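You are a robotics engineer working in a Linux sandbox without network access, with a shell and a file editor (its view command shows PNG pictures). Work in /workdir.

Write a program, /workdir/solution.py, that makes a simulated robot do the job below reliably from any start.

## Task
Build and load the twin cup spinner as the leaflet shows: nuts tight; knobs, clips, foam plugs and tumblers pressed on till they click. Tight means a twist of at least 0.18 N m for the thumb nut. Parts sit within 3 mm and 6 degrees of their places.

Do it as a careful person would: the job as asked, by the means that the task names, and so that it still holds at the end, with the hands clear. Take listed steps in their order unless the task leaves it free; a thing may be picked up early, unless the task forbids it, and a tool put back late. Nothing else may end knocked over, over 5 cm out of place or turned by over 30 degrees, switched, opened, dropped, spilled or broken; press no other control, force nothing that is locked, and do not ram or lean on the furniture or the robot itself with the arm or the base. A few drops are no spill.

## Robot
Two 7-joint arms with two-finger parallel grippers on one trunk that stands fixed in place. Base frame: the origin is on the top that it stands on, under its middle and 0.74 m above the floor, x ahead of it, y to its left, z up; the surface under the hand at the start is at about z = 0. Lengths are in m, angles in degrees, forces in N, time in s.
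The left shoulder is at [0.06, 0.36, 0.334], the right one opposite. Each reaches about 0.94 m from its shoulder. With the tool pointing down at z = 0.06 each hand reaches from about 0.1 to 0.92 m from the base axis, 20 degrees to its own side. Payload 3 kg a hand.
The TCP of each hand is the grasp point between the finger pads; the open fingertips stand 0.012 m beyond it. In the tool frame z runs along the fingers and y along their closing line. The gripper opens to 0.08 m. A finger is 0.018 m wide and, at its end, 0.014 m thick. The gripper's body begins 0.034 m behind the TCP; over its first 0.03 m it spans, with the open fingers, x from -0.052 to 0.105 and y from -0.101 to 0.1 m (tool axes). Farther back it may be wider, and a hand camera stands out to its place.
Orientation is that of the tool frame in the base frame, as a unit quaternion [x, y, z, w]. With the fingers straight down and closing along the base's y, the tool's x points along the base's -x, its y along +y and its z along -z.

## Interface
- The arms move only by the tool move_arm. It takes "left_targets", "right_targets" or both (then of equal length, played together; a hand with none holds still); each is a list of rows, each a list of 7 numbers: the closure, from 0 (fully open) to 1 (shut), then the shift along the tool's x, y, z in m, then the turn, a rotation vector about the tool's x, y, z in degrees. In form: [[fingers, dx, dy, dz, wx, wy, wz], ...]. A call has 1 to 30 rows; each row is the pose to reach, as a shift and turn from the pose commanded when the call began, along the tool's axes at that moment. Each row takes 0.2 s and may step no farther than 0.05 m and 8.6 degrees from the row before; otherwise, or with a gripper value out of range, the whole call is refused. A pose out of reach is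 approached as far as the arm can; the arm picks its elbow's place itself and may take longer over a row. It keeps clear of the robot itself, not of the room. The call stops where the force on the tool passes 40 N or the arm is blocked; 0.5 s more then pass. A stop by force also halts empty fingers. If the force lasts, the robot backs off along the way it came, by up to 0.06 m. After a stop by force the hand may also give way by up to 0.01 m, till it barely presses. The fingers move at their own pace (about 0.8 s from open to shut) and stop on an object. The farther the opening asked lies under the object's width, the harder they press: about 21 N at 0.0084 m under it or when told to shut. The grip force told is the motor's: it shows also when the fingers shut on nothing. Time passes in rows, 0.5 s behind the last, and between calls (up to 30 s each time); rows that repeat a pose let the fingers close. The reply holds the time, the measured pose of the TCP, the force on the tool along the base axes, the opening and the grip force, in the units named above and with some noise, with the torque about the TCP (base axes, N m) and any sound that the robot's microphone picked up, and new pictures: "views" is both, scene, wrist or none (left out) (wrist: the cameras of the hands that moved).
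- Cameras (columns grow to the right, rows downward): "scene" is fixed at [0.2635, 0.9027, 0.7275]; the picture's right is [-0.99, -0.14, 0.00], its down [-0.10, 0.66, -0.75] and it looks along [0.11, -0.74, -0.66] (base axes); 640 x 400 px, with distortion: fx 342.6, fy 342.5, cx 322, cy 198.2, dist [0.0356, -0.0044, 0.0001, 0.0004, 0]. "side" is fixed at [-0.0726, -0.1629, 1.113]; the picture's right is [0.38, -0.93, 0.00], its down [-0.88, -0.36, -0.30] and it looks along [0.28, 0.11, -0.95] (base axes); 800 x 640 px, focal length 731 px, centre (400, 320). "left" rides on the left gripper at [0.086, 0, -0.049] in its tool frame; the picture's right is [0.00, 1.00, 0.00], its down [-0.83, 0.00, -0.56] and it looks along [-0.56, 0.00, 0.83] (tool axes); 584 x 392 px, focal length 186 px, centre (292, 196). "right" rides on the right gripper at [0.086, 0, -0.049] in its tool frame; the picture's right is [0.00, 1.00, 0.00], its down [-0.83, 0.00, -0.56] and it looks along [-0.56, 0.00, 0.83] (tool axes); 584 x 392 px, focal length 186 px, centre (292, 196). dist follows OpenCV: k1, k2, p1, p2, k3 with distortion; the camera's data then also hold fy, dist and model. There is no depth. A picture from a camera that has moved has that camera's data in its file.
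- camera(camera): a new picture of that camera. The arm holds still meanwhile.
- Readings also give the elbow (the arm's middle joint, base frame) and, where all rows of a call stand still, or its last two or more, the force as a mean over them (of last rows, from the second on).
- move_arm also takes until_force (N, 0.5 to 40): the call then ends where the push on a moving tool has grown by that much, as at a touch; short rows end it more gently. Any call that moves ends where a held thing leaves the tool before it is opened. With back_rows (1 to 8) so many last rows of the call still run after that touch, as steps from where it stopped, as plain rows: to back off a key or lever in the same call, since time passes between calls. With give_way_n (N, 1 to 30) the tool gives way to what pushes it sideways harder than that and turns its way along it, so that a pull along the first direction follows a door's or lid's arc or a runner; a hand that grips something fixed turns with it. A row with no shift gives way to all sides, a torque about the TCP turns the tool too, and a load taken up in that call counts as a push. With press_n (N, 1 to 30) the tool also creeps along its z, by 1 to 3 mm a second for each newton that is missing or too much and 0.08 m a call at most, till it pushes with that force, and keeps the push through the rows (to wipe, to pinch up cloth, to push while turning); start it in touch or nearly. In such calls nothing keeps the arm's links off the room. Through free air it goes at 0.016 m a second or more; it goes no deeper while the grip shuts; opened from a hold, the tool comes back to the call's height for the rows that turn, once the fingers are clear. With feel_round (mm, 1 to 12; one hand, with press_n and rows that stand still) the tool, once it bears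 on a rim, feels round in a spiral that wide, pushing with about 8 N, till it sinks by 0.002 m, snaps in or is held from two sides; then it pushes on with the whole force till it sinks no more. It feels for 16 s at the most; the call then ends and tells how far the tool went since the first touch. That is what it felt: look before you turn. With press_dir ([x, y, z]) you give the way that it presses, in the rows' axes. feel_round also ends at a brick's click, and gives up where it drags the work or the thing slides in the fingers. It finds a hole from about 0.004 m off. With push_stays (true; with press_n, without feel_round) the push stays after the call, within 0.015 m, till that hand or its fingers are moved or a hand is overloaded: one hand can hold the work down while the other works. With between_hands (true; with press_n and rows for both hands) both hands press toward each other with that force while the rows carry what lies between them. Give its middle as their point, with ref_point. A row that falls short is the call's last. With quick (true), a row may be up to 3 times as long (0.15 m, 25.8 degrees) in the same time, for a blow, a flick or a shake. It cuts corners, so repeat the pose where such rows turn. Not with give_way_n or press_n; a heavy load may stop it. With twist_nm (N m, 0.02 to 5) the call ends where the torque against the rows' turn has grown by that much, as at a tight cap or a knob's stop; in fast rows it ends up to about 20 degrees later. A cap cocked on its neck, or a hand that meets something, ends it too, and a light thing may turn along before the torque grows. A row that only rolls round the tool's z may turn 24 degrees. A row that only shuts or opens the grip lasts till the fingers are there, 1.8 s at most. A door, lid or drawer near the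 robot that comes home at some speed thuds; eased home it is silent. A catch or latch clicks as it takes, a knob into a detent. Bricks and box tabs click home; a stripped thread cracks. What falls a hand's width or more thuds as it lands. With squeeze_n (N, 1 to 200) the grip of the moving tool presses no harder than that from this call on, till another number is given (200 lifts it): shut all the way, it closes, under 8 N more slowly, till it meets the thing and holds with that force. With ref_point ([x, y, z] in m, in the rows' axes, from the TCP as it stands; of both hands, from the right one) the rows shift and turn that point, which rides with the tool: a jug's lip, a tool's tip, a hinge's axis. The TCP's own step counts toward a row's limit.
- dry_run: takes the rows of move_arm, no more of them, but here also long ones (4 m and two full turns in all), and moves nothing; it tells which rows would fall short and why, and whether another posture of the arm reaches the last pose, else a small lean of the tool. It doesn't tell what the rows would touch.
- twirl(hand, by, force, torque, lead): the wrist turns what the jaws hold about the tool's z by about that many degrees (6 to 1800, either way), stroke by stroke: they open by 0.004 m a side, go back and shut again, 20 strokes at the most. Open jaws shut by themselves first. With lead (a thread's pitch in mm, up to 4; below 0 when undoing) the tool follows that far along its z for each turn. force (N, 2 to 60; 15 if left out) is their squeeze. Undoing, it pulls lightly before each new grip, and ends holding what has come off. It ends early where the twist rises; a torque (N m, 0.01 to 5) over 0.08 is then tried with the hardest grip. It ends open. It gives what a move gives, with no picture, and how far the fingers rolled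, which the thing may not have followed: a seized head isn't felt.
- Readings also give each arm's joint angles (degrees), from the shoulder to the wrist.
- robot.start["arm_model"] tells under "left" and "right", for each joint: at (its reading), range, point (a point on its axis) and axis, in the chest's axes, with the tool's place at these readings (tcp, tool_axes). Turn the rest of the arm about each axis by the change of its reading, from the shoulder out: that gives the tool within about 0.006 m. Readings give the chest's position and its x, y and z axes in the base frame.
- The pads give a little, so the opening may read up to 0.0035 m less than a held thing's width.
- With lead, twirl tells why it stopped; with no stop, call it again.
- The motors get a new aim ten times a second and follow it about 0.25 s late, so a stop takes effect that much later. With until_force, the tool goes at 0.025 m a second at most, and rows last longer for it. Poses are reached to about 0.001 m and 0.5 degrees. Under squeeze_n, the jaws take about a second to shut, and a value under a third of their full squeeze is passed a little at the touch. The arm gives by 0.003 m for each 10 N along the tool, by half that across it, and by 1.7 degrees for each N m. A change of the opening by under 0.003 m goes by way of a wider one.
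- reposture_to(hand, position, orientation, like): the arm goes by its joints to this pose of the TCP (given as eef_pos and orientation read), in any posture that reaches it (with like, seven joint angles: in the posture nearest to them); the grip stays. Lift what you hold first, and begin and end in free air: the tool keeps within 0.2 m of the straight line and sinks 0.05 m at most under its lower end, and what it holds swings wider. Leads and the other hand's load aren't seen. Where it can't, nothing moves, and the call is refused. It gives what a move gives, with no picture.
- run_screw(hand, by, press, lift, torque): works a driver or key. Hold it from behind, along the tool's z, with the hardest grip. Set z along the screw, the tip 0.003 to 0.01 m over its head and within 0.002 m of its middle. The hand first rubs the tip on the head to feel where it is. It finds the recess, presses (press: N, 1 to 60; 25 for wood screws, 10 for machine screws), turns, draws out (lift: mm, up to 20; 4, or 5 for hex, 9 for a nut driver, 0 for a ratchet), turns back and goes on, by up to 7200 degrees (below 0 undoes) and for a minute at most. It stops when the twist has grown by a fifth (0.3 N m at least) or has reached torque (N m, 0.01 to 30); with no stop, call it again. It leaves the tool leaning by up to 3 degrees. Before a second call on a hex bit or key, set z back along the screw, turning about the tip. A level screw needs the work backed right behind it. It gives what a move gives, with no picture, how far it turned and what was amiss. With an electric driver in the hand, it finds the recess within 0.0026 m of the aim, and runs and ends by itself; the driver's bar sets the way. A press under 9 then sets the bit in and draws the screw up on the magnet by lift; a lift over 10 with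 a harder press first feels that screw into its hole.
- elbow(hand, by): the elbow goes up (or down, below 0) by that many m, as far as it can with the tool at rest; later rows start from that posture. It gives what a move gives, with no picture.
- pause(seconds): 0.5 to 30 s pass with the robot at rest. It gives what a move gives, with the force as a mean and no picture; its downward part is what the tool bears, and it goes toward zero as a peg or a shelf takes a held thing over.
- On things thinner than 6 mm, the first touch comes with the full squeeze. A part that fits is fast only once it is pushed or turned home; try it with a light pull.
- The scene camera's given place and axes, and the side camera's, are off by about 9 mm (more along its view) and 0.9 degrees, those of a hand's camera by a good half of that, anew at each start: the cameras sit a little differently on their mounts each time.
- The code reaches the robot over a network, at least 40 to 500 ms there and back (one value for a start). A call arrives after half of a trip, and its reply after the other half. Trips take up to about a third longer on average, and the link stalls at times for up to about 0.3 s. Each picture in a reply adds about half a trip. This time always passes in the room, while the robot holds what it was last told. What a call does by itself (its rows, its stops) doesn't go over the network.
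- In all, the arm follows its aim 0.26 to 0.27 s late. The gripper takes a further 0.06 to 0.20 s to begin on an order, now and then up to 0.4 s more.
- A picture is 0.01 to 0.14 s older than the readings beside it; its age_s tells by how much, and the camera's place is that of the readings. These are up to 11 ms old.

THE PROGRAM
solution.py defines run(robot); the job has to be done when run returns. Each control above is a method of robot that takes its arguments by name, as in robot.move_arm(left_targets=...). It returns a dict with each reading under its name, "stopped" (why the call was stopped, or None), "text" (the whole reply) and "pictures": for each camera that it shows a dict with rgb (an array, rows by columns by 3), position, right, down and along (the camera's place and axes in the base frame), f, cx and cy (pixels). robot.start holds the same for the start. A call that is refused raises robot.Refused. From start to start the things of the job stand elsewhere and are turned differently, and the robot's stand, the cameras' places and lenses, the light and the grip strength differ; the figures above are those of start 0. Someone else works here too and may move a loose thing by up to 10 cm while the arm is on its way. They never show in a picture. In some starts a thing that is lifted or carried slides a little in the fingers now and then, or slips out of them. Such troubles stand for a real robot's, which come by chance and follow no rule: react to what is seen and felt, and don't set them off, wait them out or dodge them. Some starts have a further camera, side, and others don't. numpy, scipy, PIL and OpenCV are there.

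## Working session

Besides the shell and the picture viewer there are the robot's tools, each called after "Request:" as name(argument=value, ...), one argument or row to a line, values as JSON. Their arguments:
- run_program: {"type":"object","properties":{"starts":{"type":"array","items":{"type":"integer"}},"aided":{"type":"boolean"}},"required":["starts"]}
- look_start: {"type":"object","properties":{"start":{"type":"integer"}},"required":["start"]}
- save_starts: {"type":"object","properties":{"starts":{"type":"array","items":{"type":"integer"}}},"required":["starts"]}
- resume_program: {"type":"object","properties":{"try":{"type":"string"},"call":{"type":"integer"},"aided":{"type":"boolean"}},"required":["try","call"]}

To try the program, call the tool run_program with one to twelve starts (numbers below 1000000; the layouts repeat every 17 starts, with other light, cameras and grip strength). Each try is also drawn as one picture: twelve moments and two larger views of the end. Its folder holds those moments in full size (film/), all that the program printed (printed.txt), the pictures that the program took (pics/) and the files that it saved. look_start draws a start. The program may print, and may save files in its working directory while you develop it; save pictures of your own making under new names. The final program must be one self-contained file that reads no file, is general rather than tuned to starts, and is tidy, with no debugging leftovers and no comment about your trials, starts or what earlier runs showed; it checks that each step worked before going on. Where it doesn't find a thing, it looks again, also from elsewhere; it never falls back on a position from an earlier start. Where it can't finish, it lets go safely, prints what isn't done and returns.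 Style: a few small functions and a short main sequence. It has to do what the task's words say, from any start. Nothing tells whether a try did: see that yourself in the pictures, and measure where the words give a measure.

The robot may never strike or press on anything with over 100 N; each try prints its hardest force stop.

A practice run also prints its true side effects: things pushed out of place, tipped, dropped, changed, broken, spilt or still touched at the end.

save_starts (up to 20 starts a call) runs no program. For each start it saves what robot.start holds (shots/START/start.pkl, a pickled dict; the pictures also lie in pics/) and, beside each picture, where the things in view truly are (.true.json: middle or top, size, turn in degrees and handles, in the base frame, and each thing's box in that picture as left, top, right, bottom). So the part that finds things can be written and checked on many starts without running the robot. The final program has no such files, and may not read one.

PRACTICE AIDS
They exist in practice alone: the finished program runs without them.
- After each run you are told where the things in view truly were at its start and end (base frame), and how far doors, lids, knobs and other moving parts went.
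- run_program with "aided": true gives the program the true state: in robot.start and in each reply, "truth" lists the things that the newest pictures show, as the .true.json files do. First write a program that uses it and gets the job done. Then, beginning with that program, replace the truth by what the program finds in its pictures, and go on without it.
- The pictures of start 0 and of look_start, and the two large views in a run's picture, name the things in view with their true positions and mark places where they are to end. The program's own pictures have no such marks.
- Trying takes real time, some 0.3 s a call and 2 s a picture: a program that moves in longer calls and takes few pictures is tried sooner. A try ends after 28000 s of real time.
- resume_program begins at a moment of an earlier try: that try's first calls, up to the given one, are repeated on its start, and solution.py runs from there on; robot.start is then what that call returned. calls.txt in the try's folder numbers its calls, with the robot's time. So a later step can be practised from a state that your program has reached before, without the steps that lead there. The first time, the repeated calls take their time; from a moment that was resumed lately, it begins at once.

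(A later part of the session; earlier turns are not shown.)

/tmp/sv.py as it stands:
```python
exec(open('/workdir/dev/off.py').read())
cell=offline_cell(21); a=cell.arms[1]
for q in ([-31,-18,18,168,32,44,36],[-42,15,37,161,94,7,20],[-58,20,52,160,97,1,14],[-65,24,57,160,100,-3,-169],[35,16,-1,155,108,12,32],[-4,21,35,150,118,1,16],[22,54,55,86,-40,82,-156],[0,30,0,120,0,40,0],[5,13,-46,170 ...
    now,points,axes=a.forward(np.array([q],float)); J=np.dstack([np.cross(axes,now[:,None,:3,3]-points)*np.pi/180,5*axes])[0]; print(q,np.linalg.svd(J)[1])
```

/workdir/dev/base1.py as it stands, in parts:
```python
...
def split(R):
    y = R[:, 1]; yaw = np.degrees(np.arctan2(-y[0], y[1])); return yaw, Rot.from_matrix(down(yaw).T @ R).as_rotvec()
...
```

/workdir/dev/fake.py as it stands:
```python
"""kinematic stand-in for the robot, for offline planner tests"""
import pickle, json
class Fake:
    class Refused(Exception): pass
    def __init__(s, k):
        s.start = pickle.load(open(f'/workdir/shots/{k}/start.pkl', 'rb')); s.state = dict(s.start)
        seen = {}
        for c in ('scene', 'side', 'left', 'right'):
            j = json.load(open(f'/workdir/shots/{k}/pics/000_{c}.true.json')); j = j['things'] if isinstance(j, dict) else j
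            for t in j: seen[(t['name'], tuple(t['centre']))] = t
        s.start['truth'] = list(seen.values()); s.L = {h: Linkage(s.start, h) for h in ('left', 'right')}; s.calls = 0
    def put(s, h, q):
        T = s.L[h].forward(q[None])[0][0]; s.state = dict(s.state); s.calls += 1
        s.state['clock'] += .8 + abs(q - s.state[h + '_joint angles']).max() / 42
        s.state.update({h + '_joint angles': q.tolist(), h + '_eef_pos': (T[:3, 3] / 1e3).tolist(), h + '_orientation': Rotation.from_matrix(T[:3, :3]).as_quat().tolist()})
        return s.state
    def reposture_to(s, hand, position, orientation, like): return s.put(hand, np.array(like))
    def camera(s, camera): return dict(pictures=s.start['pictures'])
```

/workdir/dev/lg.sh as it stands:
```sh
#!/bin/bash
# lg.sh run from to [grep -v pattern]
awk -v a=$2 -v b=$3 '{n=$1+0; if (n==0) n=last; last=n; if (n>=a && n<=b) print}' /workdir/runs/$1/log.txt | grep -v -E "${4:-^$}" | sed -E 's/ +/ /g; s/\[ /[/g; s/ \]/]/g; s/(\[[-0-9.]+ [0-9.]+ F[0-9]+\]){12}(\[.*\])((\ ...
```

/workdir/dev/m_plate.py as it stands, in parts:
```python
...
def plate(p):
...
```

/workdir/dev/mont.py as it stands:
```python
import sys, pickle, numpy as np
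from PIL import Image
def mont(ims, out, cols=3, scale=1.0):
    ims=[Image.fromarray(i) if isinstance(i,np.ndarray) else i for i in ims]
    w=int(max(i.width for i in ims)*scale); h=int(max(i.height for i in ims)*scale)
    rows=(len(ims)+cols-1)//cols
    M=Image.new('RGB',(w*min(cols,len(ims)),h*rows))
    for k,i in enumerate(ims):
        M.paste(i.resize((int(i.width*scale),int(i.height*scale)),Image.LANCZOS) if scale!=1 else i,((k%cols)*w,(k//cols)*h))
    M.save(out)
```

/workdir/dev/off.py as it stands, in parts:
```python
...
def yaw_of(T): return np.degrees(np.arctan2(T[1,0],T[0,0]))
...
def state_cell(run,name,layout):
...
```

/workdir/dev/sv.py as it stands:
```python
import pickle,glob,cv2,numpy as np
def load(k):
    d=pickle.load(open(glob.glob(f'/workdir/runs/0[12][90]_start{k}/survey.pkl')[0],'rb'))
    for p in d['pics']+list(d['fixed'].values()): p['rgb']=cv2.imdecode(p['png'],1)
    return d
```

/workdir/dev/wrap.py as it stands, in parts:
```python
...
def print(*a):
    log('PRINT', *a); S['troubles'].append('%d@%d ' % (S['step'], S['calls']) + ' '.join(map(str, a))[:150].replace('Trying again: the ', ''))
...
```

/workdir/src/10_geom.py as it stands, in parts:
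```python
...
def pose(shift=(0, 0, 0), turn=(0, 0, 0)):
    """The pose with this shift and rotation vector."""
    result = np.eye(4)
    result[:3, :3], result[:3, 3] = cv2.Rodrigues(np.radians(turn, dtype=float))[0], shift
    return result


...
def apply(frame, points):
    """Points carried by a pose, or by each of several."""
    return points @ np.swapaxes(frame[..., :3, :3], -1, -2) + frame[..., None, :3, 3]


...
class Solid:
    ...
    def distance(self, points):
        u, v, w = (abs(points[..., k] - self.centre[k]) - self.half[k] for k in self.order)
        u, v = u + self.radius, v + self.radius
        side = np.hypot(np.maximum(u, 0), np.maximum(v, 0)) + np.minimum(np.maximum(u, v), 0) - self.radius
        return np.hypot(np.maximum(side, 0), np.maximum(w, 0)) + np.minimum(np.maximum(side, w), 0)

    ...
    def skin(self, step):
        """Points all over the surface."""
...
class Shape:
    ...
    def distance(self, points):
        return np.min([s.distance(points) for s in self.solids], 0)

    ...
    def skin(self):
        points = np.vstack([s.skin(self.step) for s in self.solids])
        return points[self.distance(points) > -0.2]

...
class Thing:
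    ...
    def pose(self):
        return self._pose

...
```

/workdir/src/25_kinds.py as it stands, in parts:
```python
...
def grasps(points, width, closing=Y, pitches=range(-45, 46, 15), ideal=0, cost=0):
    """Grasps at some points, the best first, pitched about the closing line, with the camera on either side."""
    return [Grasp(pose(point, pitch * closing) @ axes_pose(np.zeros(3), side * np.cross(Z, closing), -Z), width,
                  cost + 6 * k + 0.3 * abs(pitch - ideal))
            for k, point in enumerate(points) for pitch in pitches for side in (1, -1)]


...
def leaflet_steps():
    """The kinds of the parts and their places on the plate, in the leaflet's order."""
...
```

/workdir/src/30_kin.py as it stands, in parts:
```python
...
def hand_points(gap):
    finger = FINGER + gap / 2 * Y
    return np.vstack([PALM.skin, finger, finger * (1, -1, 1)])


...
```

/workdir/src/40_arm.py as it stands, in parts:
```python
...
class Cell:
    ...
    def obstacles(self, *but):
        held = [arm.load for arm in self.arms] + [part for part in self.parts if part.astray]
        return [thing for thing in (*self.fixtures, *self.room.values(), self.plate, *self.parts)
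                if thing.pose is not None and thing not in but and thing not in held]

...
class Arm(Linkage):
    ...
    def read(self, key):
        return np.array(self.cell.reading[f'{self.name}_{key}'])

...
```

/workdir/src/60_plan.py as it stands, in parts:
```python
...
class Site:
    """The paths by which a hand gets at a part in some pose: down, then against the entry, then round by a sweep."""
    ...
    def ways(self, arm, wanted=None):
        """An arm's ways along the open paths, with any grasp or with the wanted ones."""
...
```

```bash
cd /workdir; W=150 dev/lg.sh 036_start64 0 9999 'plate \[|  > ' | sed -n '/step 13/,$p' | head -70; grep -h "SHORT\|another posture" runs/036*/log.txt | sed -E 's/ +/ /g' | cut -c1-260
```

```text
1007 2102 == step 13 install green arm cpu 158
1007 2102 take green arm right cost 30 tilt 30 gap 46 width 30 at [14.5 0. 0.]
1011 2109 spot green arm [-0.3 -0.1 0.0/0.0] like 0.66 fit [-0.6 -0.3 -0.2/0.1] true[-0.5 0.2 0.0]
1013 2115 spot green arm [-0.1 -0.1 0.0/-0.0] like 0.82 fit [-0.2 -0.2 -0.0/-0.1] true[-0.4 0.3 0.0]
1017 2121 taken gap 28.9 grip 26.3 F [0.4 0.3 -0.7] slid [0.4 0. 0.6]
1017 2121 mount green arm right cost 50 tilt 30 gap 37 width 30 at [14.5 0. 0.]
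1019 2124 hold 99 0.83 gap 28.9 true[-0.3 -0.1 -0.4]
1021 2128 hold 99 0.78 gap 28.9 true[0.1 0.9 0.1]
1023 2131 hold 99 0.85 gap 28.9 true[-0.5 0.4 -0.5]
1026 2142 push 4 left 21.1 side [-0. -0.6 -1.1] F [3. 0.2 -0.8] T [-5. -2. -7.] 
1036 2167 push 5 left 0.8 side [-0. -0.4 0.1] F [3.8 -2.5 -0.3] T [-3. -5. 9.] 
1037 2169 push 7 left 0.8 side [-0. -0.4 -0.1] F [8.4 -0.8 -1.9] T [-8. -5. 8.] 
1041 2174 mounted
1042 2174 seated True green arm [0.8 -0.4 1.1/0.0] [1.4 2.4] 0.78 true[0.6 -0.6 -1.0]
1042 2174 == step 14 install pink arm cpu 162
1042 2174 take pink arm right cost 29 tilt 30 gap 38 width 22 at [76. 0. 0.]
1046 2183 spot pink arm [-2.6 0.8 0.0/-0.1] like 0.68 fit [-2.6 0.8 -0.4/-0.1] true[0.1 -0.3 0.0]
1048 2189 spot pink arm [-0.2 0.5 0.0/0.1] like 0.55 fit [-0.3 0.9 -0.2/0.2] true[0.3 -0.8 0.0]
1052 2194 taken gap 21.1 grip 25.8 F [0.1 -0.3 -0.9] slid [-0.1 0. -0.2]
1052 2194 mount pink arm right cost 132 tilt 30 gap 29 width 22 at [76. 0. 0.]
1056 2201 hold 12 0.39 gap 21.1 true[0.6 -1.1 -0.8]
1058 2206 hold 12 0.58 gap 21.1 true[0.4 -1.9 -1.2]
1060 2209 hold 12 0.61 gap 21.1 true[-0.1 -1.1 -0.4]
1062 2219 push 4 left 20.7 side [-0. 0.1 0.6] F [2.7 -0.2 -0.3] T [-1. 4. 3.] 
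1067 2231 push 5 left 20.7 side [0. -0.2 0.3] F [6.1 0.3 -0.2] T [-4. 4. -7.] 
1074 2247 push 5 left 18.8 side [0. -0.9 0.1] F [5.1 -0.6 -0.1] T [-4. 7. 25.] 
1077 2251 ~ move_arm stopped in row 3 (right hand): the arm was blocked (arm near the robot's body); the commanded pose is now the 
1078 2254 ~ move_arm stopped in row 3 (right hand): the arm was blocked (arm near the robot's body); the commanded pose is now the 
1086 2269 push 5 left 19.2 side [0. -0.2 -0.6] F [6. -0.2 -1.] T [2. 3. -2.] 
1088 2271 ~ move_arm stopped in row 1 (right hand): the arm was blocked (arm near the robot's body); the commanded pose is now the 
1089 2272 ~ move_arm stopped in row 1 (right hand): the arm was blocked (arm near the robot's body); the commanded pose is now the 
1090 2273 ~ move_arm stopped in row 1 (right hand): the arm was blocked (arm near the robot's body); the commanded pose is now the 
1093 2283 push 5 left 19.4 side [-0. 0.2 -1.6] F [6.4 0.1 -1.4] T [3. -0. 8.] 
1096 2287 ~ move_arm stopped in row 1 (right hand): the arm was blocked (arm near the robot's body); the commanded pose is now the 
1097 2288 ~ move_arm stopped in row 1 (right hand): the arm was blocked (arm near the robot's body); the commanded pose is now the 
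1102 2300 push 5 left 17.7 side [-0. 0.2 1.] F [5.6 -1.7 -0.2] T [-1. -3. 25.] 
1103 2300 ~ move_arm stopped in row 2 (right hand): the arm was blocked (arm near the robot's body); the commanded pose is now the 
1104 2301 ~ move_arm stopped in row 1 (right hand): the arm was blocked (arm near the robot's body); the commanded pose is now the 
1105 2302 ~ move_arm stopped in row 1 (right hand): the arm was blocked (arm near the robot's body); the commanded pose is now the 
1106 2303 ~ move_arm stopped in row 1 (right hand): the arm was blocked (arm near the robot's body); the commanded pose is now the 
1109 2313 push 5 left 17.7 side [0. -0.1 1.2] F [3.2 -1.5 -0.7] T [-0. -2. 15.] 
1111 2315 ~ move_arm stopped in row 2 (right hand): the arm was blocked (arm near the robot's body); the commanded pose is now the 
1112 2316 ~ move_arm stopped in row 1 (right hand): the arm was blocked (arm near the robot's body); the commanded pose is now the 
1113 2317 ~ move_arm stopped in row 1 (right hand): the arm was blocked (arm near the robot's body); the commanded pose is now the 
1114 2318 ~ move_arm stopped in row 2 (right hand): the arm was blocked (arm near the robot's body); the commanded pose is now the 
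1114 2319 push 7 left 18.6 side [0. -0.5 1.4] F [-0.2 0.6 -0.5] T [1. -1. 1.] 
1115 2319 ~ move_arm stopped in row 1 (right hand): the arm was blocked (arm near the robot's body); the commanded pose is now the 
1115 2320 push 7 left 18.6 side [0. -0.5 1.4] F [0.2 0.2 -0.2] T [1. -0. 1.] 
1116 2320 ~ move_arm stopped in row 1 (right hand): the arm was blocked (arm near the robot's body); the commanded pose is now the 
1116 2321 push 14 left 18.6 side [0. -0.5 1.4] F [-0.2 0.5 0.1] T [-3. -2. -3.] 
1116 2321 PRINT Trying again: the pink arm did not go home
1122 2326 SHORT by [-0.5 -1.1 16.1] [0.1 0.2 -0.4] of [0.3 -0.7 22.9] q [104. 3. -137. 172. -113. 23. -18.] [104. 6. -137. 172. -110. 21. -20.] F [-0.
1122 2326 PRINT Trying again: the right arm fell short
1127 2331 SHORT by [-1.6 -1.9 74.8] [0.1 0.2 -0.4] of [-1.6 -1.9 74.8] q [104. 6. -137. 172. -110. 21. -20.] [104. 6. -137. 172. -110. 21. -20.] F [0.
1127 2331 PRINT Trying again: the right arm fell short
1128 2333 set_down pink arm right cost 34 tilt 33 gap 29 width 22 at [76.1 -0. -0.1] [180. -720. 14.3]
1128 2333 PRINT Trying again: no free way for the right arm
1129 2338 set_down pink arm right cost 104 tilt 33 gap 29 width 22 at [76.1 -0. -0.1] [180. -720. 14.3]
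1129 2338 PRINT Trying again: no free way for the right arm
1130 2343 set_down pink arm right cost 174 tilt 33 gap 29 width 22 at [76.1 -0. -0.1] [180. -720. 14.3]
1137 2360 hold 12 0.65 gap 21.0 true[1.6 -0.1 0.7]
1137 2360 PRINT slid pink arm [0.8 0. 0.6] 0.0 was 0.43
1139 2366 hold 12 0.59 gap 21.0 true[1.6 0.3 0.2]
1141 2368 hold 12 0.63 gap 21.0 true[1.9 0.2 0.6]
1143 2373 push 4 left -1.0 side [-0.5 1.3 0.] F [-0.2 -0.3 2.9] T [-18. 1. -3.] 
1146 2378 square_up
1149 2381 spot pink arm [0.1 -0.4 0.0/0.1] like 0.66 fit [0.2 -0.8 -0.0/0.3] true[-0.1 -0.6 -0.3]
1151 2388 spot pink arm [-0.0 -0.4 0.0/-0.1] like 0.73 fit [-0.0 -0.9 0.3/-0.2] true[-0.1 -0.1 -0.3]
1156 2395 take pink arm right cost 22 tilt 3 gap 46 width 30 at [14.5 0. 0.]
1160 2403 spot pink arm [9.9 4.2 0.0/1.8] like 0.64 fit [9.9 4.2 -0.5/1.8] true[0.1 0.8 -0.3]
108 226 SHORT by [ -0.8 0.4 -99.8] [-0.1 -0. -0.1] of [ -0.6 0.1 -106. ] q [ 32. 78. 84. 69. -62. 84. -73.] [ 32. 78. 84. 69. -62. 84. -73.] F [0.1 0. 0.7] 1: the arm would meet the other arm; short by 0.1 m and 0.0 degrees; no clear posture reaches the last p
116 233 SHORT by [ 0.1 -0.4 -99.7] [-0.1 -0. -0. ] of [ -0.1 -0.6 -106.3] q [ 32. 78. 84. 69. -62. 84. -73.] [ 32. 78. 83. 69. -62. 84. -73.] F [0. 0.6 0.3] 1: the arm would meet the other arm; short by 0.099 m and 0.0 degrees; no clear posture reaches the las
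[0.0 25.3 F2][0.0 24.9 F2][0.0 24.7 F3][0.0 24.9 F2][0.0 25.3 F2][0.0 25.6 F3][0.0 25.4 F2][0.0 25.0 F0][0.0 24.9 F2][0.0 25.0 F1][0.0 25.3 F1][0.0 25.4 F3]500 1108 SHORT by [ 0.1 -0.2 4.3] [ 0.8 0.3 -0.7] of [ -2.1 -2.4 117.7] q [-62. 63. 66. 152. 121. -30. -
1217 2539 SHORT by [-4.6 -9.1 1.2] [-1.4 0.9 4.5] of [-14.9 -26.6 2.3] q [ 35. 59. 54. 80. -56. 55. -154.] [ 29. 76. 75. 76. -78. 66. -159.] F [0.1 0.5 0. ] 1: the arm would meet the other arm; short by 0.01 m and 5.0 degrees; no clear posture reaches the last
1223 2548 SHORT by [-12.5 -5.9 -4.1] [-2.8 0.4 -0.5] of [-87.7 -37.7 -22. ] q [ 32. 61. 58. 76. -74. 64. -165.] [ 29. 76. 76. 75. -80. 67. -164.] F [0.3 0.8 0. ] 1: the arm would meet the other arm; short by 0.014 m and 3.0 degrees; no clear posture reaches th
614 1316 SHORT by [2. 2.6 3.4] [ 0.1 0.8 -0. ] of [-5.7 -5.3 6. ] q [ 34. 7. 2. 148. -1. 24. -155.] [ 34. 5. 2. 149. 0. 27. -156.] F [-0.4 -0.8 0.8] every row is in reach
64 138 SHORT by [-16.4 -10.3 -11.5] [-0.8 -1.8 2.5] of [-90.4 -53.7 -56.9] q [ 33. 72. 65. 62. -55. 86. -87.] [ 37. 80. 69. 60. -58. 79. -95.] F [-0.2 0.1 0.4] 1: the arm would meet the other arm; short by 0.022 m and 3.0 degrees; no clear posture reaches the 
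72 154 SHORT by [-2.8 -1.5 1.4] [ 0.4 0.1 -3.3] of [-11.2 -3.9 2.6] q [ 38. 86. 74. 57. -64. 81. 70.] [ 38. 96. 91. 56. -81. 89. 82.] F [ 0.4 -0.2 -0.1] 1: the arm would meet the other arm; short by 0.004 m and 3.0 degrees; no clear posture reaches the last po
81 170 SHORT by [-3.6 2.8 -8.5] [0.8 0.7 5.1] of [-11.2 9.5 -27. ] q [ 38. 86. 77. 56. -62. 80. -81.] [ 38. 96. 92. 56. -80. 89. -90.] F [ 0. -0.7 0.4] 1: the arm would meet the other arm; short by 0.01 m and 5.0 degrees; no clear posture reaches the last pose
420 895 SHORT by [ 0.5 -3.6 -5.6] [-0.3 0.5 -0.1] of [-0.1 1.5 3.8] q [ 29. 11. -2. 158. -51. 23. -28.] [ 29. 9. -1. 159. -48. 24. -30.] F [-0.2 0.2 -0.8] every row is in reach
[0.0 25.3 F3][0.0 25.0 F4][0.0 25.0 F3][0.0 25.5 F1][0.0 24.9 F3][0.0 25.1 F2][0.0 25.3 F2][0.0 24.7 F1][0.0 25.3 F4][0.0 25.3 F5][0.0 24.6 F2][0.0 25.3 F6]215 428 PRINT Trying again: the right arm took another posture
463 1040 SHORT by [-3.1 -0.8 -1.2] [ 0.2 -0.4 3.5] of [-14.9 -1.9 -3.6] q [ 39. 65. 53. 66. -54. 60. -145.] [ 36. 73. 66. 65. -67. 68. -151.] F [0. 0.5 0.9] 1: the arm would meet the other arm; short by 0.003 m and 4.0 degrees; no clear posture reaches the las
[0.0 25.1 F1][0.0 25.4 F3][0.0 24.4 F3][0.0 25.4 F2][0.0 25.0 F1][0.0 25.3 F2][0.0 25.5 F2][0.0 24.3 F3][0.0 25.2 F1][0.0 24.9 F0][0.0 24.6 F2][0.0 25.7 F3]564 1241 PRINT Trying again: the left arm took another posture
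800 1708 SHORT by [-0.5 -4.8 7.5] [0.6 1.5 1.1] of [ -3.9 -24.8 32.6] q [ 34. 78. 69. 63. -67. 75. -152.] [ 35. 76. 69. 64. -70. 71. -154.] F [-0.9 0.3 1. ] 1: the arm would meet the other arm; short by 0.009 m and 2.0 degrees; no clear posture reaches the las
1122 2326 SHORT by [-0.5 -1.1 16.1] [ 0.1 0.2 -0.4] of [ 0.3 -0.7 22.9] q [ 104. 3. -137. 172. -113. 23. -18.] [ 104. 6. -137. 172. -110. 21. -20.] F [-0.4 0.1 -0.3] 1: the arm would meet the robot's body; short by 0.016 m and 0.0 degrees; another posture of t
1127 2331 SHORT by [-1.6 -1.9 74.8] [ 0.1 0.2 -0.4] of [-1.6 -1.9 74.8] q [ 104. 6. -137. 172. -110. 21. -20.] [ 104. 6. -137. 172. -110. 21. -20.] F [ 0.6 -0.7 -1. ] 1: the arm would meet the robot's body; short by 0.076 m and 0.0 degrees; another posture of 
```

```bash
cd /workdir; cat src/30_kin.py; cat dev/p1.py; ls runs/036*/state_14.pkl
```

```text
# ---------------------------------------------------------------- the arms' geometry

CAMERA = pose((86, 0, -49), (-26.76, -26.76, 87.09))  # a hand camera's nominal mount
PALM = Shape(Solid(23, 102, (-62, -34), 8), Solid(32, 104, (-132, -62), 20),
             Solid((76, 106), 16, (-72, -34)), Solid((25, 85), 10, (-100, -60)),
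             Solid((-53, -25), 15, (-95, -46)), step=14.0)
FINGER = np.array([(x, y, z) for z, half, thick in ((12, 9, 14), (4, 9, 14), (-4, 9, 14), (-10, 9.5, 18), (-16, 10, 22),
                                                    (-22, 10.5, 26.5), (-30, 10.5, 26.5))
                   for x in (-half, 0, half) for y in (0, thick / 2, thick)])
HAND_BALLS, HAND_RADIUS = np.array([(0, -70, -80), (0, 0, -80), (0, 70, -80), (70, 0, -65), (0, 0, -20)], float), 42.0


def hand_points(gap):
    finger = FINGER + gap / 2 * Y
    return np.vstack([PALM.skin, finger, finger * (1, -1, 1)])


def spin(axis, angles):
    """Rotation matrices about one axis."""
    cross, angles = np.cross(np.eye(3), axis), np.radians(angles)[..., None, None]
    return np.eye(3) + np.sin(angles) * cross + (1 - np.cos(angles)) * (cross @ cross)


def rotate(matrices, vectors):
    return (matrices @ vectors[..., None])[..., 0]


def angle_about(axis, first, second):
    along = (first @ axis) * (second @ axis)
    return np.degrees(np.arctan2(np.cross(first, second) @ axis, (first * second).sum(-1) - along))


def two_turns(outer, inner, first, second, sign):
    """The angles about two square axes that carry one vector to another; NaN where there are none."""
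    a, b = second @ outer, first @ inner
    with np.errstate(invalid='ignore'):
        c = sign * np.sqrt((first * first).sum(-1) - a * a - b * b)
    middle = a[..., None] * outer + b[..., None] * inner + c[..., None] * np.cross(outer, inner)
    return angle_about(outer, middle, second), angle_about(inner, first, middle)


class Linkage:
    """The kinematics of one arm."""

    def __init__(self, start, name):
        model = start['arm_model'][name]
        chest = axes_pose(1000 * np.array(start['chest position']), *np.array(start['chest axes'])[[0, 2]])
        self.zero, (self.low, self.high) = np.array(model['at']), np.array(model['range']).T
        self.high[3] -= 5  # bent further, the arm counts as meeting itself
        self.points = apply(chest, 1000 * np.array(model['point']))
        self.axes = unit(np.array(model['axis']) @ chest[:3, :3].T)
        self.tool = chest @ axes_pose(1000 * np.array(model['tcp']), *np.array(model['tool_axes'])[[0, 2]])

    def forward(self, postures):
        """The tool's poses and the joints' points and axes."""
        frames, step = np.tile(np.eye(4), (2, len(postures), 1, 1))
        points, axes = np.zeros((2, len(postures), 7, 3))
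        for j, (point, axis) in enumerate(zip(self.points, self.axes)):
            points[:, j], axes[:, j] = apply(frames, point[None])[:, 0], frames[:, :3, :3] @ axis
            step[:, :3, :3] = spin(axis, postures[:, j] - self.zero[j])
            step[:, :3, 3] = point - step[:, :3, :3] @ point
            frames = frames @ step
        return frames @ self.tool, points, axes

    def balls(self, postures):
        """The tool's poses, and centres and radii of balls that cover the arm from the shoulder to the hand."""
        tools, points, axes = self.forward(postures)
        shoulder, upper, elbow, wrist = (points[:, j] for j in (1, 2, 3, 5))
        forearm = axes[:, 4] * ((elbow - wrist) * axes[:, 4]).sum(1, keepdims=True)
        balls = [(shoulder + side * 65 * axes[:, 1], 66) for side in (-1, 1)]
        balls += [(shoulder + t * (upper - shoulder), 65) for t in (0.3, 0.55, 0.8)]
        balls += [(wrist + t * forearm, 62) for t in (0.85, 0.65)]
        for side in (-1, 1):
            balls += [(elbow + side * 58 * axes[:, 3], 62), (wrist + side * 55 * axes[:, 5], 62)]
            balls += [(wrist + t * forearm + side * 60 * axes[:, 5], 48) for t in (0.45, 0.22)]
        balls += [(tools[:, :3, 3] - back * tools[:, :3, 2], 52) for back in (245, 200, 155)]
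        return tools, np.stack([b[0] for b in balls], 1), np.array([b[1] for b in balls], float)

    def slack(self, postures):
        return np.minimum(postures - self.low, self.high - postures).min(-1)

    def postures(self, tools, step=12.0):
        """Postures that reach these poses, on every branch and for many angles of the last joint, and whose they are."""
        a, (shoulder, elbow, wrist, last) = self.axes, self.points[[1, 3, 5, 6]]
        which, q7, side = (v.ravel() for v in np.meshgrid(
            np.arange(len(tools)), np.arange(self.low[6] + 5, self.high[6], step) - self.zero[6], (-1, 1)))
        motion, undo = (np.asarray(tools) @ inv(self.tool))[which], spin(a[6], -q7)
        turned = motion[:, :3, :3] @ undo
        back = shoulder - motion[:, :3, 3] - rotate(motion[:, :3, :3], last + undo @ (wrist - last))
        lower, upper = wrist - elbow, shoulder - elbow
        with np.errstate(invalid='ignore'):
            bend = np.degrees(np.arccos((lower @ lower + upper @ upper - (back * back).sum(1))
                                        / (2 * norm(lower) * norm(upper))))
        now = angle_about(a[3], upper, lower)
        q4 = np.sign(now) * bend - now
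        q5, q6 = two_turns(a[4], a[5], rotate(turned.swapaxes(1, 2), back), spin(a[3], -q4) @ upper - lower, side)
        rest, found = turned @ (spin(a[3], q4) @ spin(a[4], q5) @ spin(a[5], q6)).swapaxes(1, 2), []
        for flip in (-1, 1):
            q1, q2 = two_turns(a[0], a[1], np.tile(a[2], (len(q7), 1)), rest @ a[2], flip)
            q3 = angle_about(a[2], a[1], rotate((spin(a[0], q1) @ spin(a[1], q2)).swapaxes(1, 2), rest @ a[1]))
            found.append((np.column_stack([q1, q2, q3, q4, q5, q6, q7]) + self.zero - self.low) % 360 + self.low)
        found = np.vstack(found)
        within = self.slack(found) > 4
        return found[within], np.tile(which, 2)[within]

    def jacobians(self, postures):
        """The tool's poses, and how it shifts and turns with each joint; a degree counts as 5 mm."""
        tools, points, axes = self.forward(postures)
        return tools, np.dstack([np.cross(axes, tools[:, None, :3, 3] - points) * np.pi / 180, 5 * axes])

    def agility(self, postures):
        """How readily the tool moves in its worst direction: zero in a singular posture, about two in a good one."""
        return np.linalg.svd(self.jacobians(postures)[1], compute_uv=False)[:, -1]

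    def track(self, postures, paths):
        """How each posture changes, by the least joint motion, along its path of tool poses; NaN where it can't."""
        trail = [postures]
        for tools in np.swapaxes(paths, 0, 1):
            for _ in range(3):
                now, jacobian = self.jacobians(postures)
                error = np.c_[(tools - now)[:, :3, 3], 5 * turn_of(tools[:, :3, :3] @ now[:, :3, :3].swapaxes(1, 2))]
                weights = np.linalg.solve(jacobian.swapaxes(1, 2) @ jacobian + 0.02 * np.eye(6), error[..., None])
                postures = postures + np.clip(jacobian @ weights, -25, 25)[..., 0]
            trail.append(np.where(norm(error, axis=1, keepdims=True) < 3, postures, np.nan))
        return np.stack(trail, 1)

    def strain(self, postures):
        """A cost for cramped, stretched or twisted postures."""
        cramped = 0.35 * np.maximum(19 - self.slack(postures), 0) ** 2 + 1.5 * np.maximum(55 - postures[..., 3], 0)
        return cramped + abs(postures) @ (0.05, 0, 0.15, 0, 0.15, 0, 0)


def distance_in_joints(first, second):
    return 0.2 * abs(first - second).max(-1) + 0.05 * abs(first - second).sum(-1)

exec(open('/workdir/dev/off.py').read())
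for k in eval(sys.argv[1]):
    cell=offline_cell(k); t0=time.time(); out=[]
    def drag_plate(cell,way,stud,goal): out.append('DRAG %s %d'%((goal-cell.plate.pose)[:2,3].round(),yaw_of(goal)-yaw_of(cell.plate.pose))); cell.plate.pose=goal
    if len(sys.argv)<3: make_room(cell,cell.plate.pose)
    fixed=[t for t in cell.obstacles(cell.plate,*cell.parts) if t.name!='bench']; staying=[p for p in cell.parts if p.name not in('motor','bridge','nut')]
    if len(sys.argv)>2: sp=apply(cell.plate.pose,hand_space()); print(clearance(sp,fixed).round(),clearance(sp[[0,1,2,6,7,8]],staying).round())
    for name,place in leaflet_steps():
        goal=cell.plate.pose@place; entry=cell.plate.pose[:3,:3]@KINDS[name].entry; n=name.split()[-1][:3]
        for _ in range(4):
            try: a,b,final=plan_pick(cell,[p for p in cell.parts if p.name==name and p.place is None],goal,entry)
            except Trouble: out.append(n+' NONE'); p=[p for p in cell.parts if p.name==name and p.place is None][0]; break
            p=a.part; p.pose=b.place; out.append('%s %s%d %d/%d%s'%(p.name.split()[-1][:3],a.arm.name[0],a.cost+b.cost,tilt(a.path[0]),tilt(b.path[0]),'' if final else ' REL'))
            if final: break
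        else: out.append(n+' NONE4'); p=[p for p in cell.parts if p.name==name and p.place is None][0]
        p.pose=goal; p.place=place
        if name=='nut':
            try: w,s=plan_strokes(cell,p,pose(-6.7*Z)@goal); out[-1]+=' s%d %s%d %d'%(s,w.arm.name[0],w.cost,tilt(w.path[0]))
            except Trouble: out[-1]+=' NOSTROKE'
    print(k,round(time.time()-t0),'|'.join(out),flush=True)
runs/036_start51/state_14.pkl
runs/036_start53/state_14.pkl
runs/036_start58/state_14.pkl
runs/036_start59/state_14.pkl
runs/036_start61/state_14.pkl
runs/036_start62/state_14.pkl
runs/036_start64/state_14.pkl
runs/036_start66/state_14.pkl
```

```bash
cd /workdir; cat > /tmp/pa.py <<'E'
exec(open('/workdir/dev/off.py').read())
for k in (53,59,62,64):
    cell=state_cell('036_start%d'%k,'14',k%17); part=[p for p in cell.parts if p.name=='pink arm'][0]
    name,place=leaflet_steps()[13]; goal=cell.plate.pose@place; entry=cell.plate.pose[:3,:3]@part.kind.entry
    print(k,'src',part.pose[:3,3],yaw_of(part.pose),'goal',goal[:3,3],yaw_of(goal))
    holds=grasps([(14.5,0,0)],30,ideal=15)+grasps([(40,0,0),(70,0,0)],22,Y,range(-60,61,15),cost=40)
    holds=[g for g in holds if part.shape.distance(apply(g.tool,hand_points(g.width+5))).min()>1.8]
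    S=Site(cell,part,holds,part.pose); T=Site(cell,part,holds,goal,entry)
    R={}
    for nm,s in (('S',S),('T',T)):
        for a in cell.arms:
            for w in s.ways(a): key=(holds.index(w.grasp),nm+a.name[0]); R[key]=min(R.get(key,999),w.cost)
    for i,g in enumerate(holds):
        row=[R.get((i,c)) for c in ('Sl','Sr','Tl','Tr')]
        if row[2] or row[3]: print('  x=%d lean %+d cam %s'%(g.tool[0,3],np.degrees(np.arcsin(-g.tool[0,2])),'end' if g.tool[0,0]>0 else 'tip'),*['%4d'%v if v else '   -' for v in row],end=' |' if i%2==0 else '\n')
    print()
E
OMP_NUM_THREADS=1 python /tmp/pa.py
```

```text
53 src [ 451.22 -744.56   27.  ] -94.27210064066193 goal [ 280.45 -409.36   69.  ] -86.42688010810843
  x=14 lean -29 cam end    -   31   48  109 |  x=14 lean -14 cam end    -   20    -  131 |  x=40 lean -29 cam end    -    -    -  101
  x=40 lean -14 cam end    -    -    -  140 |  x=40 lean +29 cam tip    -    -    -  125
  x=40 lean +29 cam end    -    -    -  125 |  x=70 lean -29 cam end    -   33    -  105
  x=70 lean -14 cam end    -   29    -  147 |  x=70 lean +29 cam tip    -    -    -   95
  x=70 lean +29 cam end    -    -    -   95 |  x=70 lean +45 cam tip    -    -    -   58
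  x=70 lean +59 cam tip    -    -    -   43

59 src [ 449.03 -631.22   27.  ] -89.93955647531548 goal [ 288.08 -318.56   69.  ] -93.51106100012036
  x=14 lean -29 cam end    -   38   36    - |  x=14 lean -14 cam end    -   31   26    - |  x=40 lean -29 cam end    -    -   36    -
  x=40 lean -14 cam end    -    -   50    - |  x=70 lean -29 cam end    -   38   43    -
  x=70 lean +59 cam tip    -    -    -   84

62 src [ 471.57 -549.03   27.  ] -99.23084507938596 goal [ 305.44 -236.89   69.  ] -75.95099929242306
  x=14 lean -29 cam end    -   38   32    - |  x=14 lean -14 cam end    -   35   18    - |  x=14 lean +0 cam tip    -   17   12    -
  x=14 lean +0 cam end    -   17   12    - |  x=14 lean +14 cam tip    -   28   29    -
  x=14 lean +14 cam end    -   28   29    - |  x=14 lean +29 cam tip    -   30  120    -
  x=14 lean +29 cam end    -   31  120    - |  x=40 lean -29 cam end    -    -   31    -
  x=40 lean -14 cam end    -    -   30    - |  x=40 lean +0 cam tip    -    -   28    -
  x=40 lean +0 cam end    -    -   28    - |  x=40 lean +14 cam tip    -    -   45    -
  x=40 lean +14 cam end    -    -   45    - |  x=70 lean -29 cam end    -   42   34    -
  x=70 lean -14 cam end    -   40   33    - |  x=70 lean +0 cam tip    -   37   39    -
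  x=70 lean +0 cam end    -   42   39    - |  x=70 lean +14 cam tip    -   37  109    -
  x=70 lean +14 cam end    -    -  109    - |  x=70 lean +45 cam tip    -    -    -  103
  x=70 lean +59 cam tip    -    -    -   70

64 src [ 418.54 -729.53   27.  ] -91.57715426342456 goal [ 263.   -410.84   69.  ] -84.04051020653148
  x=14 lean -14 cam end    -   21    -  149 |  x=40 lean -29 cam end    -    -    -  142
  x=40 lean -14 cam end    -    -    -  150 |  x=40 lean +29 cam tip    -    -    -  139
  x=40 lean +29 cam end    -    -    -  139 |  x=70 lean -29 cam end    -   35    -  135
  x=70 lean -14 cam end    -   32    -  146 |  x=70 lean +29 cam tip    -    -    -  106
  x=70 lean +29 cam end    -    -    -  106 |  x=70 lean +45 cam tip    -    -    -   58
  x=70 lean +59 cam tip    -    -    -   41
```

```bash
cd /workdir; W=170 dev/lg.sh 036_start52 0 9999 'plate \[|hold|spot|push' | sed -n '/drag/,+3p;/step 7/,$p' | head -30; W=200 dev/lg.sh 036_start57 0 9999 'hold|spot|push|^[0-9 ]+<|walls' | head -32; cat dev/map.py 2>/dev/null | head -5; ls dev
```

```text
55 107 drag plate right cost -7 tilt 0 gap 22 width 6 at [-170. 60. 23.] [43.5 -10.7 0.0/-11.4]
65 160 ~ move_arm stopped in row 15 (right hand): the held thing left the tool; the commanded pose is now the measured one
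66 164 ~ move_arm stopped in row 1 (right hand): the force on the tool changed by as much as was asked; the commanded pose now l
69 169 drag plate left cost 32 tilt 30 gap 22 width 6 at [-170. 60. 25.] [20.8 -8.3 0.0/-5.7]
820 1815 == step 7 install knob cpu 117
822 1819 take knob left cost 8 tilt 30 gap 37 width 21 at [0. 0. 22.]
833 1843 taken gap 20.4 grip 23.0 F [0.3 -1.1 -0.1] slid [-0.1 0. 0.6]
833 1843 mount knob left cost 25 tilt 30 gap 28 width 21 at [0. 0. 22.]
850 1863 ~ move_arm heard: snap None
857 1877 mounted
858 1877 seated True knob [-0.2 -0.6 -1.5/0.1] [1.6 0.3] 0.83 true[0.5 -0.3 0.0]
858 1877 == step 8 install knob cpu 124
858 1877 take clip left cost 21 tilt 15 gap 62 width 46 at [0. 0. 44.]
867 1899 taken gap 45.5 grip 22.8 F [-0.4 -0.3 -0.7] slid [-0.6 0. -1.1]
867 1899 set_down clip left cost 9 tilt 15 gap 53 width 46 at [0. 0. 44.] [570. 450. -0.]
879 1917 PRINT Trying again: no hand can bring the knob to its place
879 1917 PRINT Trying again: no hand can bring the knob to its place
879 1917 PRINT Trying again: no hand can bring the knob to its place
879 1917 PRINT Trying again: no hand can bring the knob to its place
879 1917 PRINT Trying again: no hand can bring the knob to its place
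879 1917 PRINT Stopped: no hand can bring the knob to its place. Not done: knob, saddle, saddle, tray, tray, green arm, pink arm, clip, clip, green plug, pink plug, white
7 13 plate [249.1 -390.9] [-0. -0. -98.3] true[0.9 9.9 0.0]
32 58 calibrated 6 [249.8 -381.1 0.] [-0. -0. -98.1] true[0.2 0.1 0.0] [5.6 0.4 -4.1 0.4 -0.2 -0.1] [7.3 2.3 2.6 -0.1 0.3 -0.2]
54 94 == step 0 make_room cpu 33
54 94 drag plate left cost 91 tilt -15 gap 22 width 6 at [-15. 0. 23.] [44.3 -6.3 0.0/-1.0]
64 138 SHORT by [-16.4 -10.3 -11.5] [-0.8 -1.8 2.5] of [-90.4 -53.7 -56.9] q [33. 72. 65. 62. -55. 86. -87.] [37. 80. 69. 60. -58. 79. -95.] F [-0.2 0.1 0.4] 1: the arm would meet the other arm; short
64 138 PRINT Trying again: the left arm fell short
64 138 drag plate left cost 118 tilt 15 gap 22 width 6 at [-15. 0. 23.] [44.3 -6.3 0.0/-1.0]
72 154 SHORT by [-2.8 -1.5 1.4] [0.4 0.1 -3.3] of [-11.2 -3.9 2.6] q [38. 86. 74. 57. -64. 81. 70.] [38. 96. 91. 56. -81. 89. 82.] F [0.4 -0.2 -0.1] 1: the arm would meet the other arm; short by 0.004
72 154 PRINT Trying again: the left arm fell short
72 154 drag plate left cost 161 tilt -15 gap 22 width 6 at [-15. 0. 23.] [44.3 -6.3 0.0/-1.0]
81 170 SHORT by [-3.6 2.8 -8.5] [0.8 0.7 5.1] of [-11.2 9.5 -27.] q [38. 86. 77. 56. -62. 80. -81.] [38. 96. 92. 56. -80. 89. -90.] F [0. -0.7 0.4] 1: the arm would meet the other arm; short by 0.01 m
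81 170 PRINT Trying again: the left arm fell short
81 170 drag plate right cost 151 tilt 0 gap 22 width 6 at [-15. 0. 23.] [44.3 -6.3 0.0/-1.0]
90 192 plate [0.4 -0.2 0.0/-0.0] fit [0.8 -0.4 0.6/-0.0] found 0.84 true[-0.2 0.3 0.0]
93 196 ~ move_arm stopped in row 11 (right hand): the held thing left the tool; the commanded pose is now the measured one
97 203 plate [0.0 0.0 0.0/0.0] fit [-1.0 0.1 0.3/0.4] found 0.29 true[-16.6 2.3 0.0]
97 203 PRINT Trying again: the plate is not where it was
97 203 seek plate [274.6 -385.3 10.]
107 222 found [258.2 -383.3 10.] [-0. -0. -98.7] true[-0.2 0.3 0.0]
107 222 drag plate left cost 25 tilt -15 gap 22 width 6 at [-15. 0. 23.] [35.4 -5.4 0.0/-0.8]
116 246 plate [0.3 -0.3 0.0/0.0] fit [0.6 -0.7 -0.0/0.0] found 0.85 true[-0.6 0.6 0.0]
121 254 ~ move_arm stopped in row 1 (left hand): the force on the tool changed by as much as was asked; the commanded pose now li
124 259 plate [-0.4 0.1 0.0/0.0] fit [-0.8 0.2 -0.3/0.0] found 0.84 true[-0.6 0.3 0.0]
124 259 drag plate left cost 24 tilt -15 gap 22 width 6 at [-15. 0. 23.] [35.4 -5.4 0.0/-0.8]
127 263 plate [-0.1 -0.0 0.0/0.0] fit [-0.2 -0.1 0.1/0.0] found 0.84 true[-0.6 0.3 0.0]
132 273 ~ move_arm stopped in row 1 (left hand): the force on the tool changed by as much as was asked; the commanded pose now li
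135 277 plate [-0.4 0.4 0.0/-0.1] fit [-0.8 0.7 -0.3/-0.3] found 0.83 true[-0.5 0.4 0.0]
135 277 == step 1 install motor cpu 51
135 277 take motor right cost 7 tilt 45 gap 64 width 48 at [14. 0. 70.]
149 307 taken gap 48.3 grip 23.6 F [-0.1 0.3 -2.5] slid [-1. 0. 0.3]
149 307 mount motor right cost 20 tilt 45 gap 55 width 48 at [14. 0. 70.]
151 308 plate [-0.3 -0.1 0.0/-0.1] fit [-0.7 -0.1 0.2/-0.2] found 0.86 true[-0.2 0.4 0.0]
base0.py
base1.py
base2.py
build.sh
cal.pkl
det.py
dfit.py
ed.py
fake.py
found17.pkl
found18.pkl
found19.pkl
found20.pkl
found21.pkl
found22.pkl
found23.pkl
found24.pkl
found25.pkl
found26.pkl
found27.pkl
found28.pkl
found29.pkl
found30.pkl
found31.pkl
found32.pkl
found33.pkl
kin.py
lg.sh
m_parts.py
m_plate.py
models.py
mont.py
off.py
ov.py
p1.py
par3.pkl
par3r.pkl
pf.py
pfit.py
sh.py
shots.py
st.py
survey1.py
sv.py
wrap.py
```

```bash
cd /workdir; cat > dev/map.py <<'E'
"""map.py run:state ... : plan view"""
exec(open('/workdir/dev/off.py').read())
def plan_view(cell,extra=(),k=0.8):
    y0=cell.plate.pose[1,3]; im=np.full((int(760*k),int(1150*k),3),235,'u1'); px=lambda p:(np.c_[y0+575-p[:,1],760-p[:,0]]*k).astype(np.int32)
    col=dict(gold=(200,160,60),red=(220,0,0),black=(30,30,30),white=(255,255,255),blue=(120,150,220),green=(0,160,0),pink=(240,80,170),steel=(130,130,130))
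    T=[t for t in cell.obstacles() if t.name not in('bench','wall','keep off','mast','unseen')]+list(extra)
    for t in T:
        for s in t.shape.solids:
            P=apply(t.pose,s.skin(25 if s.half.max()>60 else 6)); P=P[P[:,2]<150]
            if len(P): h=cv2.convexHull(px(P)); cv2.fillConvexPoly(im,h,col.get(s.colour,(180,180,180))); cv2.polylines(im,[h],True,(0,0,0))
    return im
if __name__=='__main__' and ':' in sys.argv[-1]:
    mont([plan_view(state_cell(*a.split(':'),int(a.split(':')[0].split('start')[1])%17)) for a in sys.argv[1:]],'/workdir/v/a.png',2)
E
python dev/map.py 036_start52:00 036_start52:08 036_start57:00 036_start57:03
```

```text
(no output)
```

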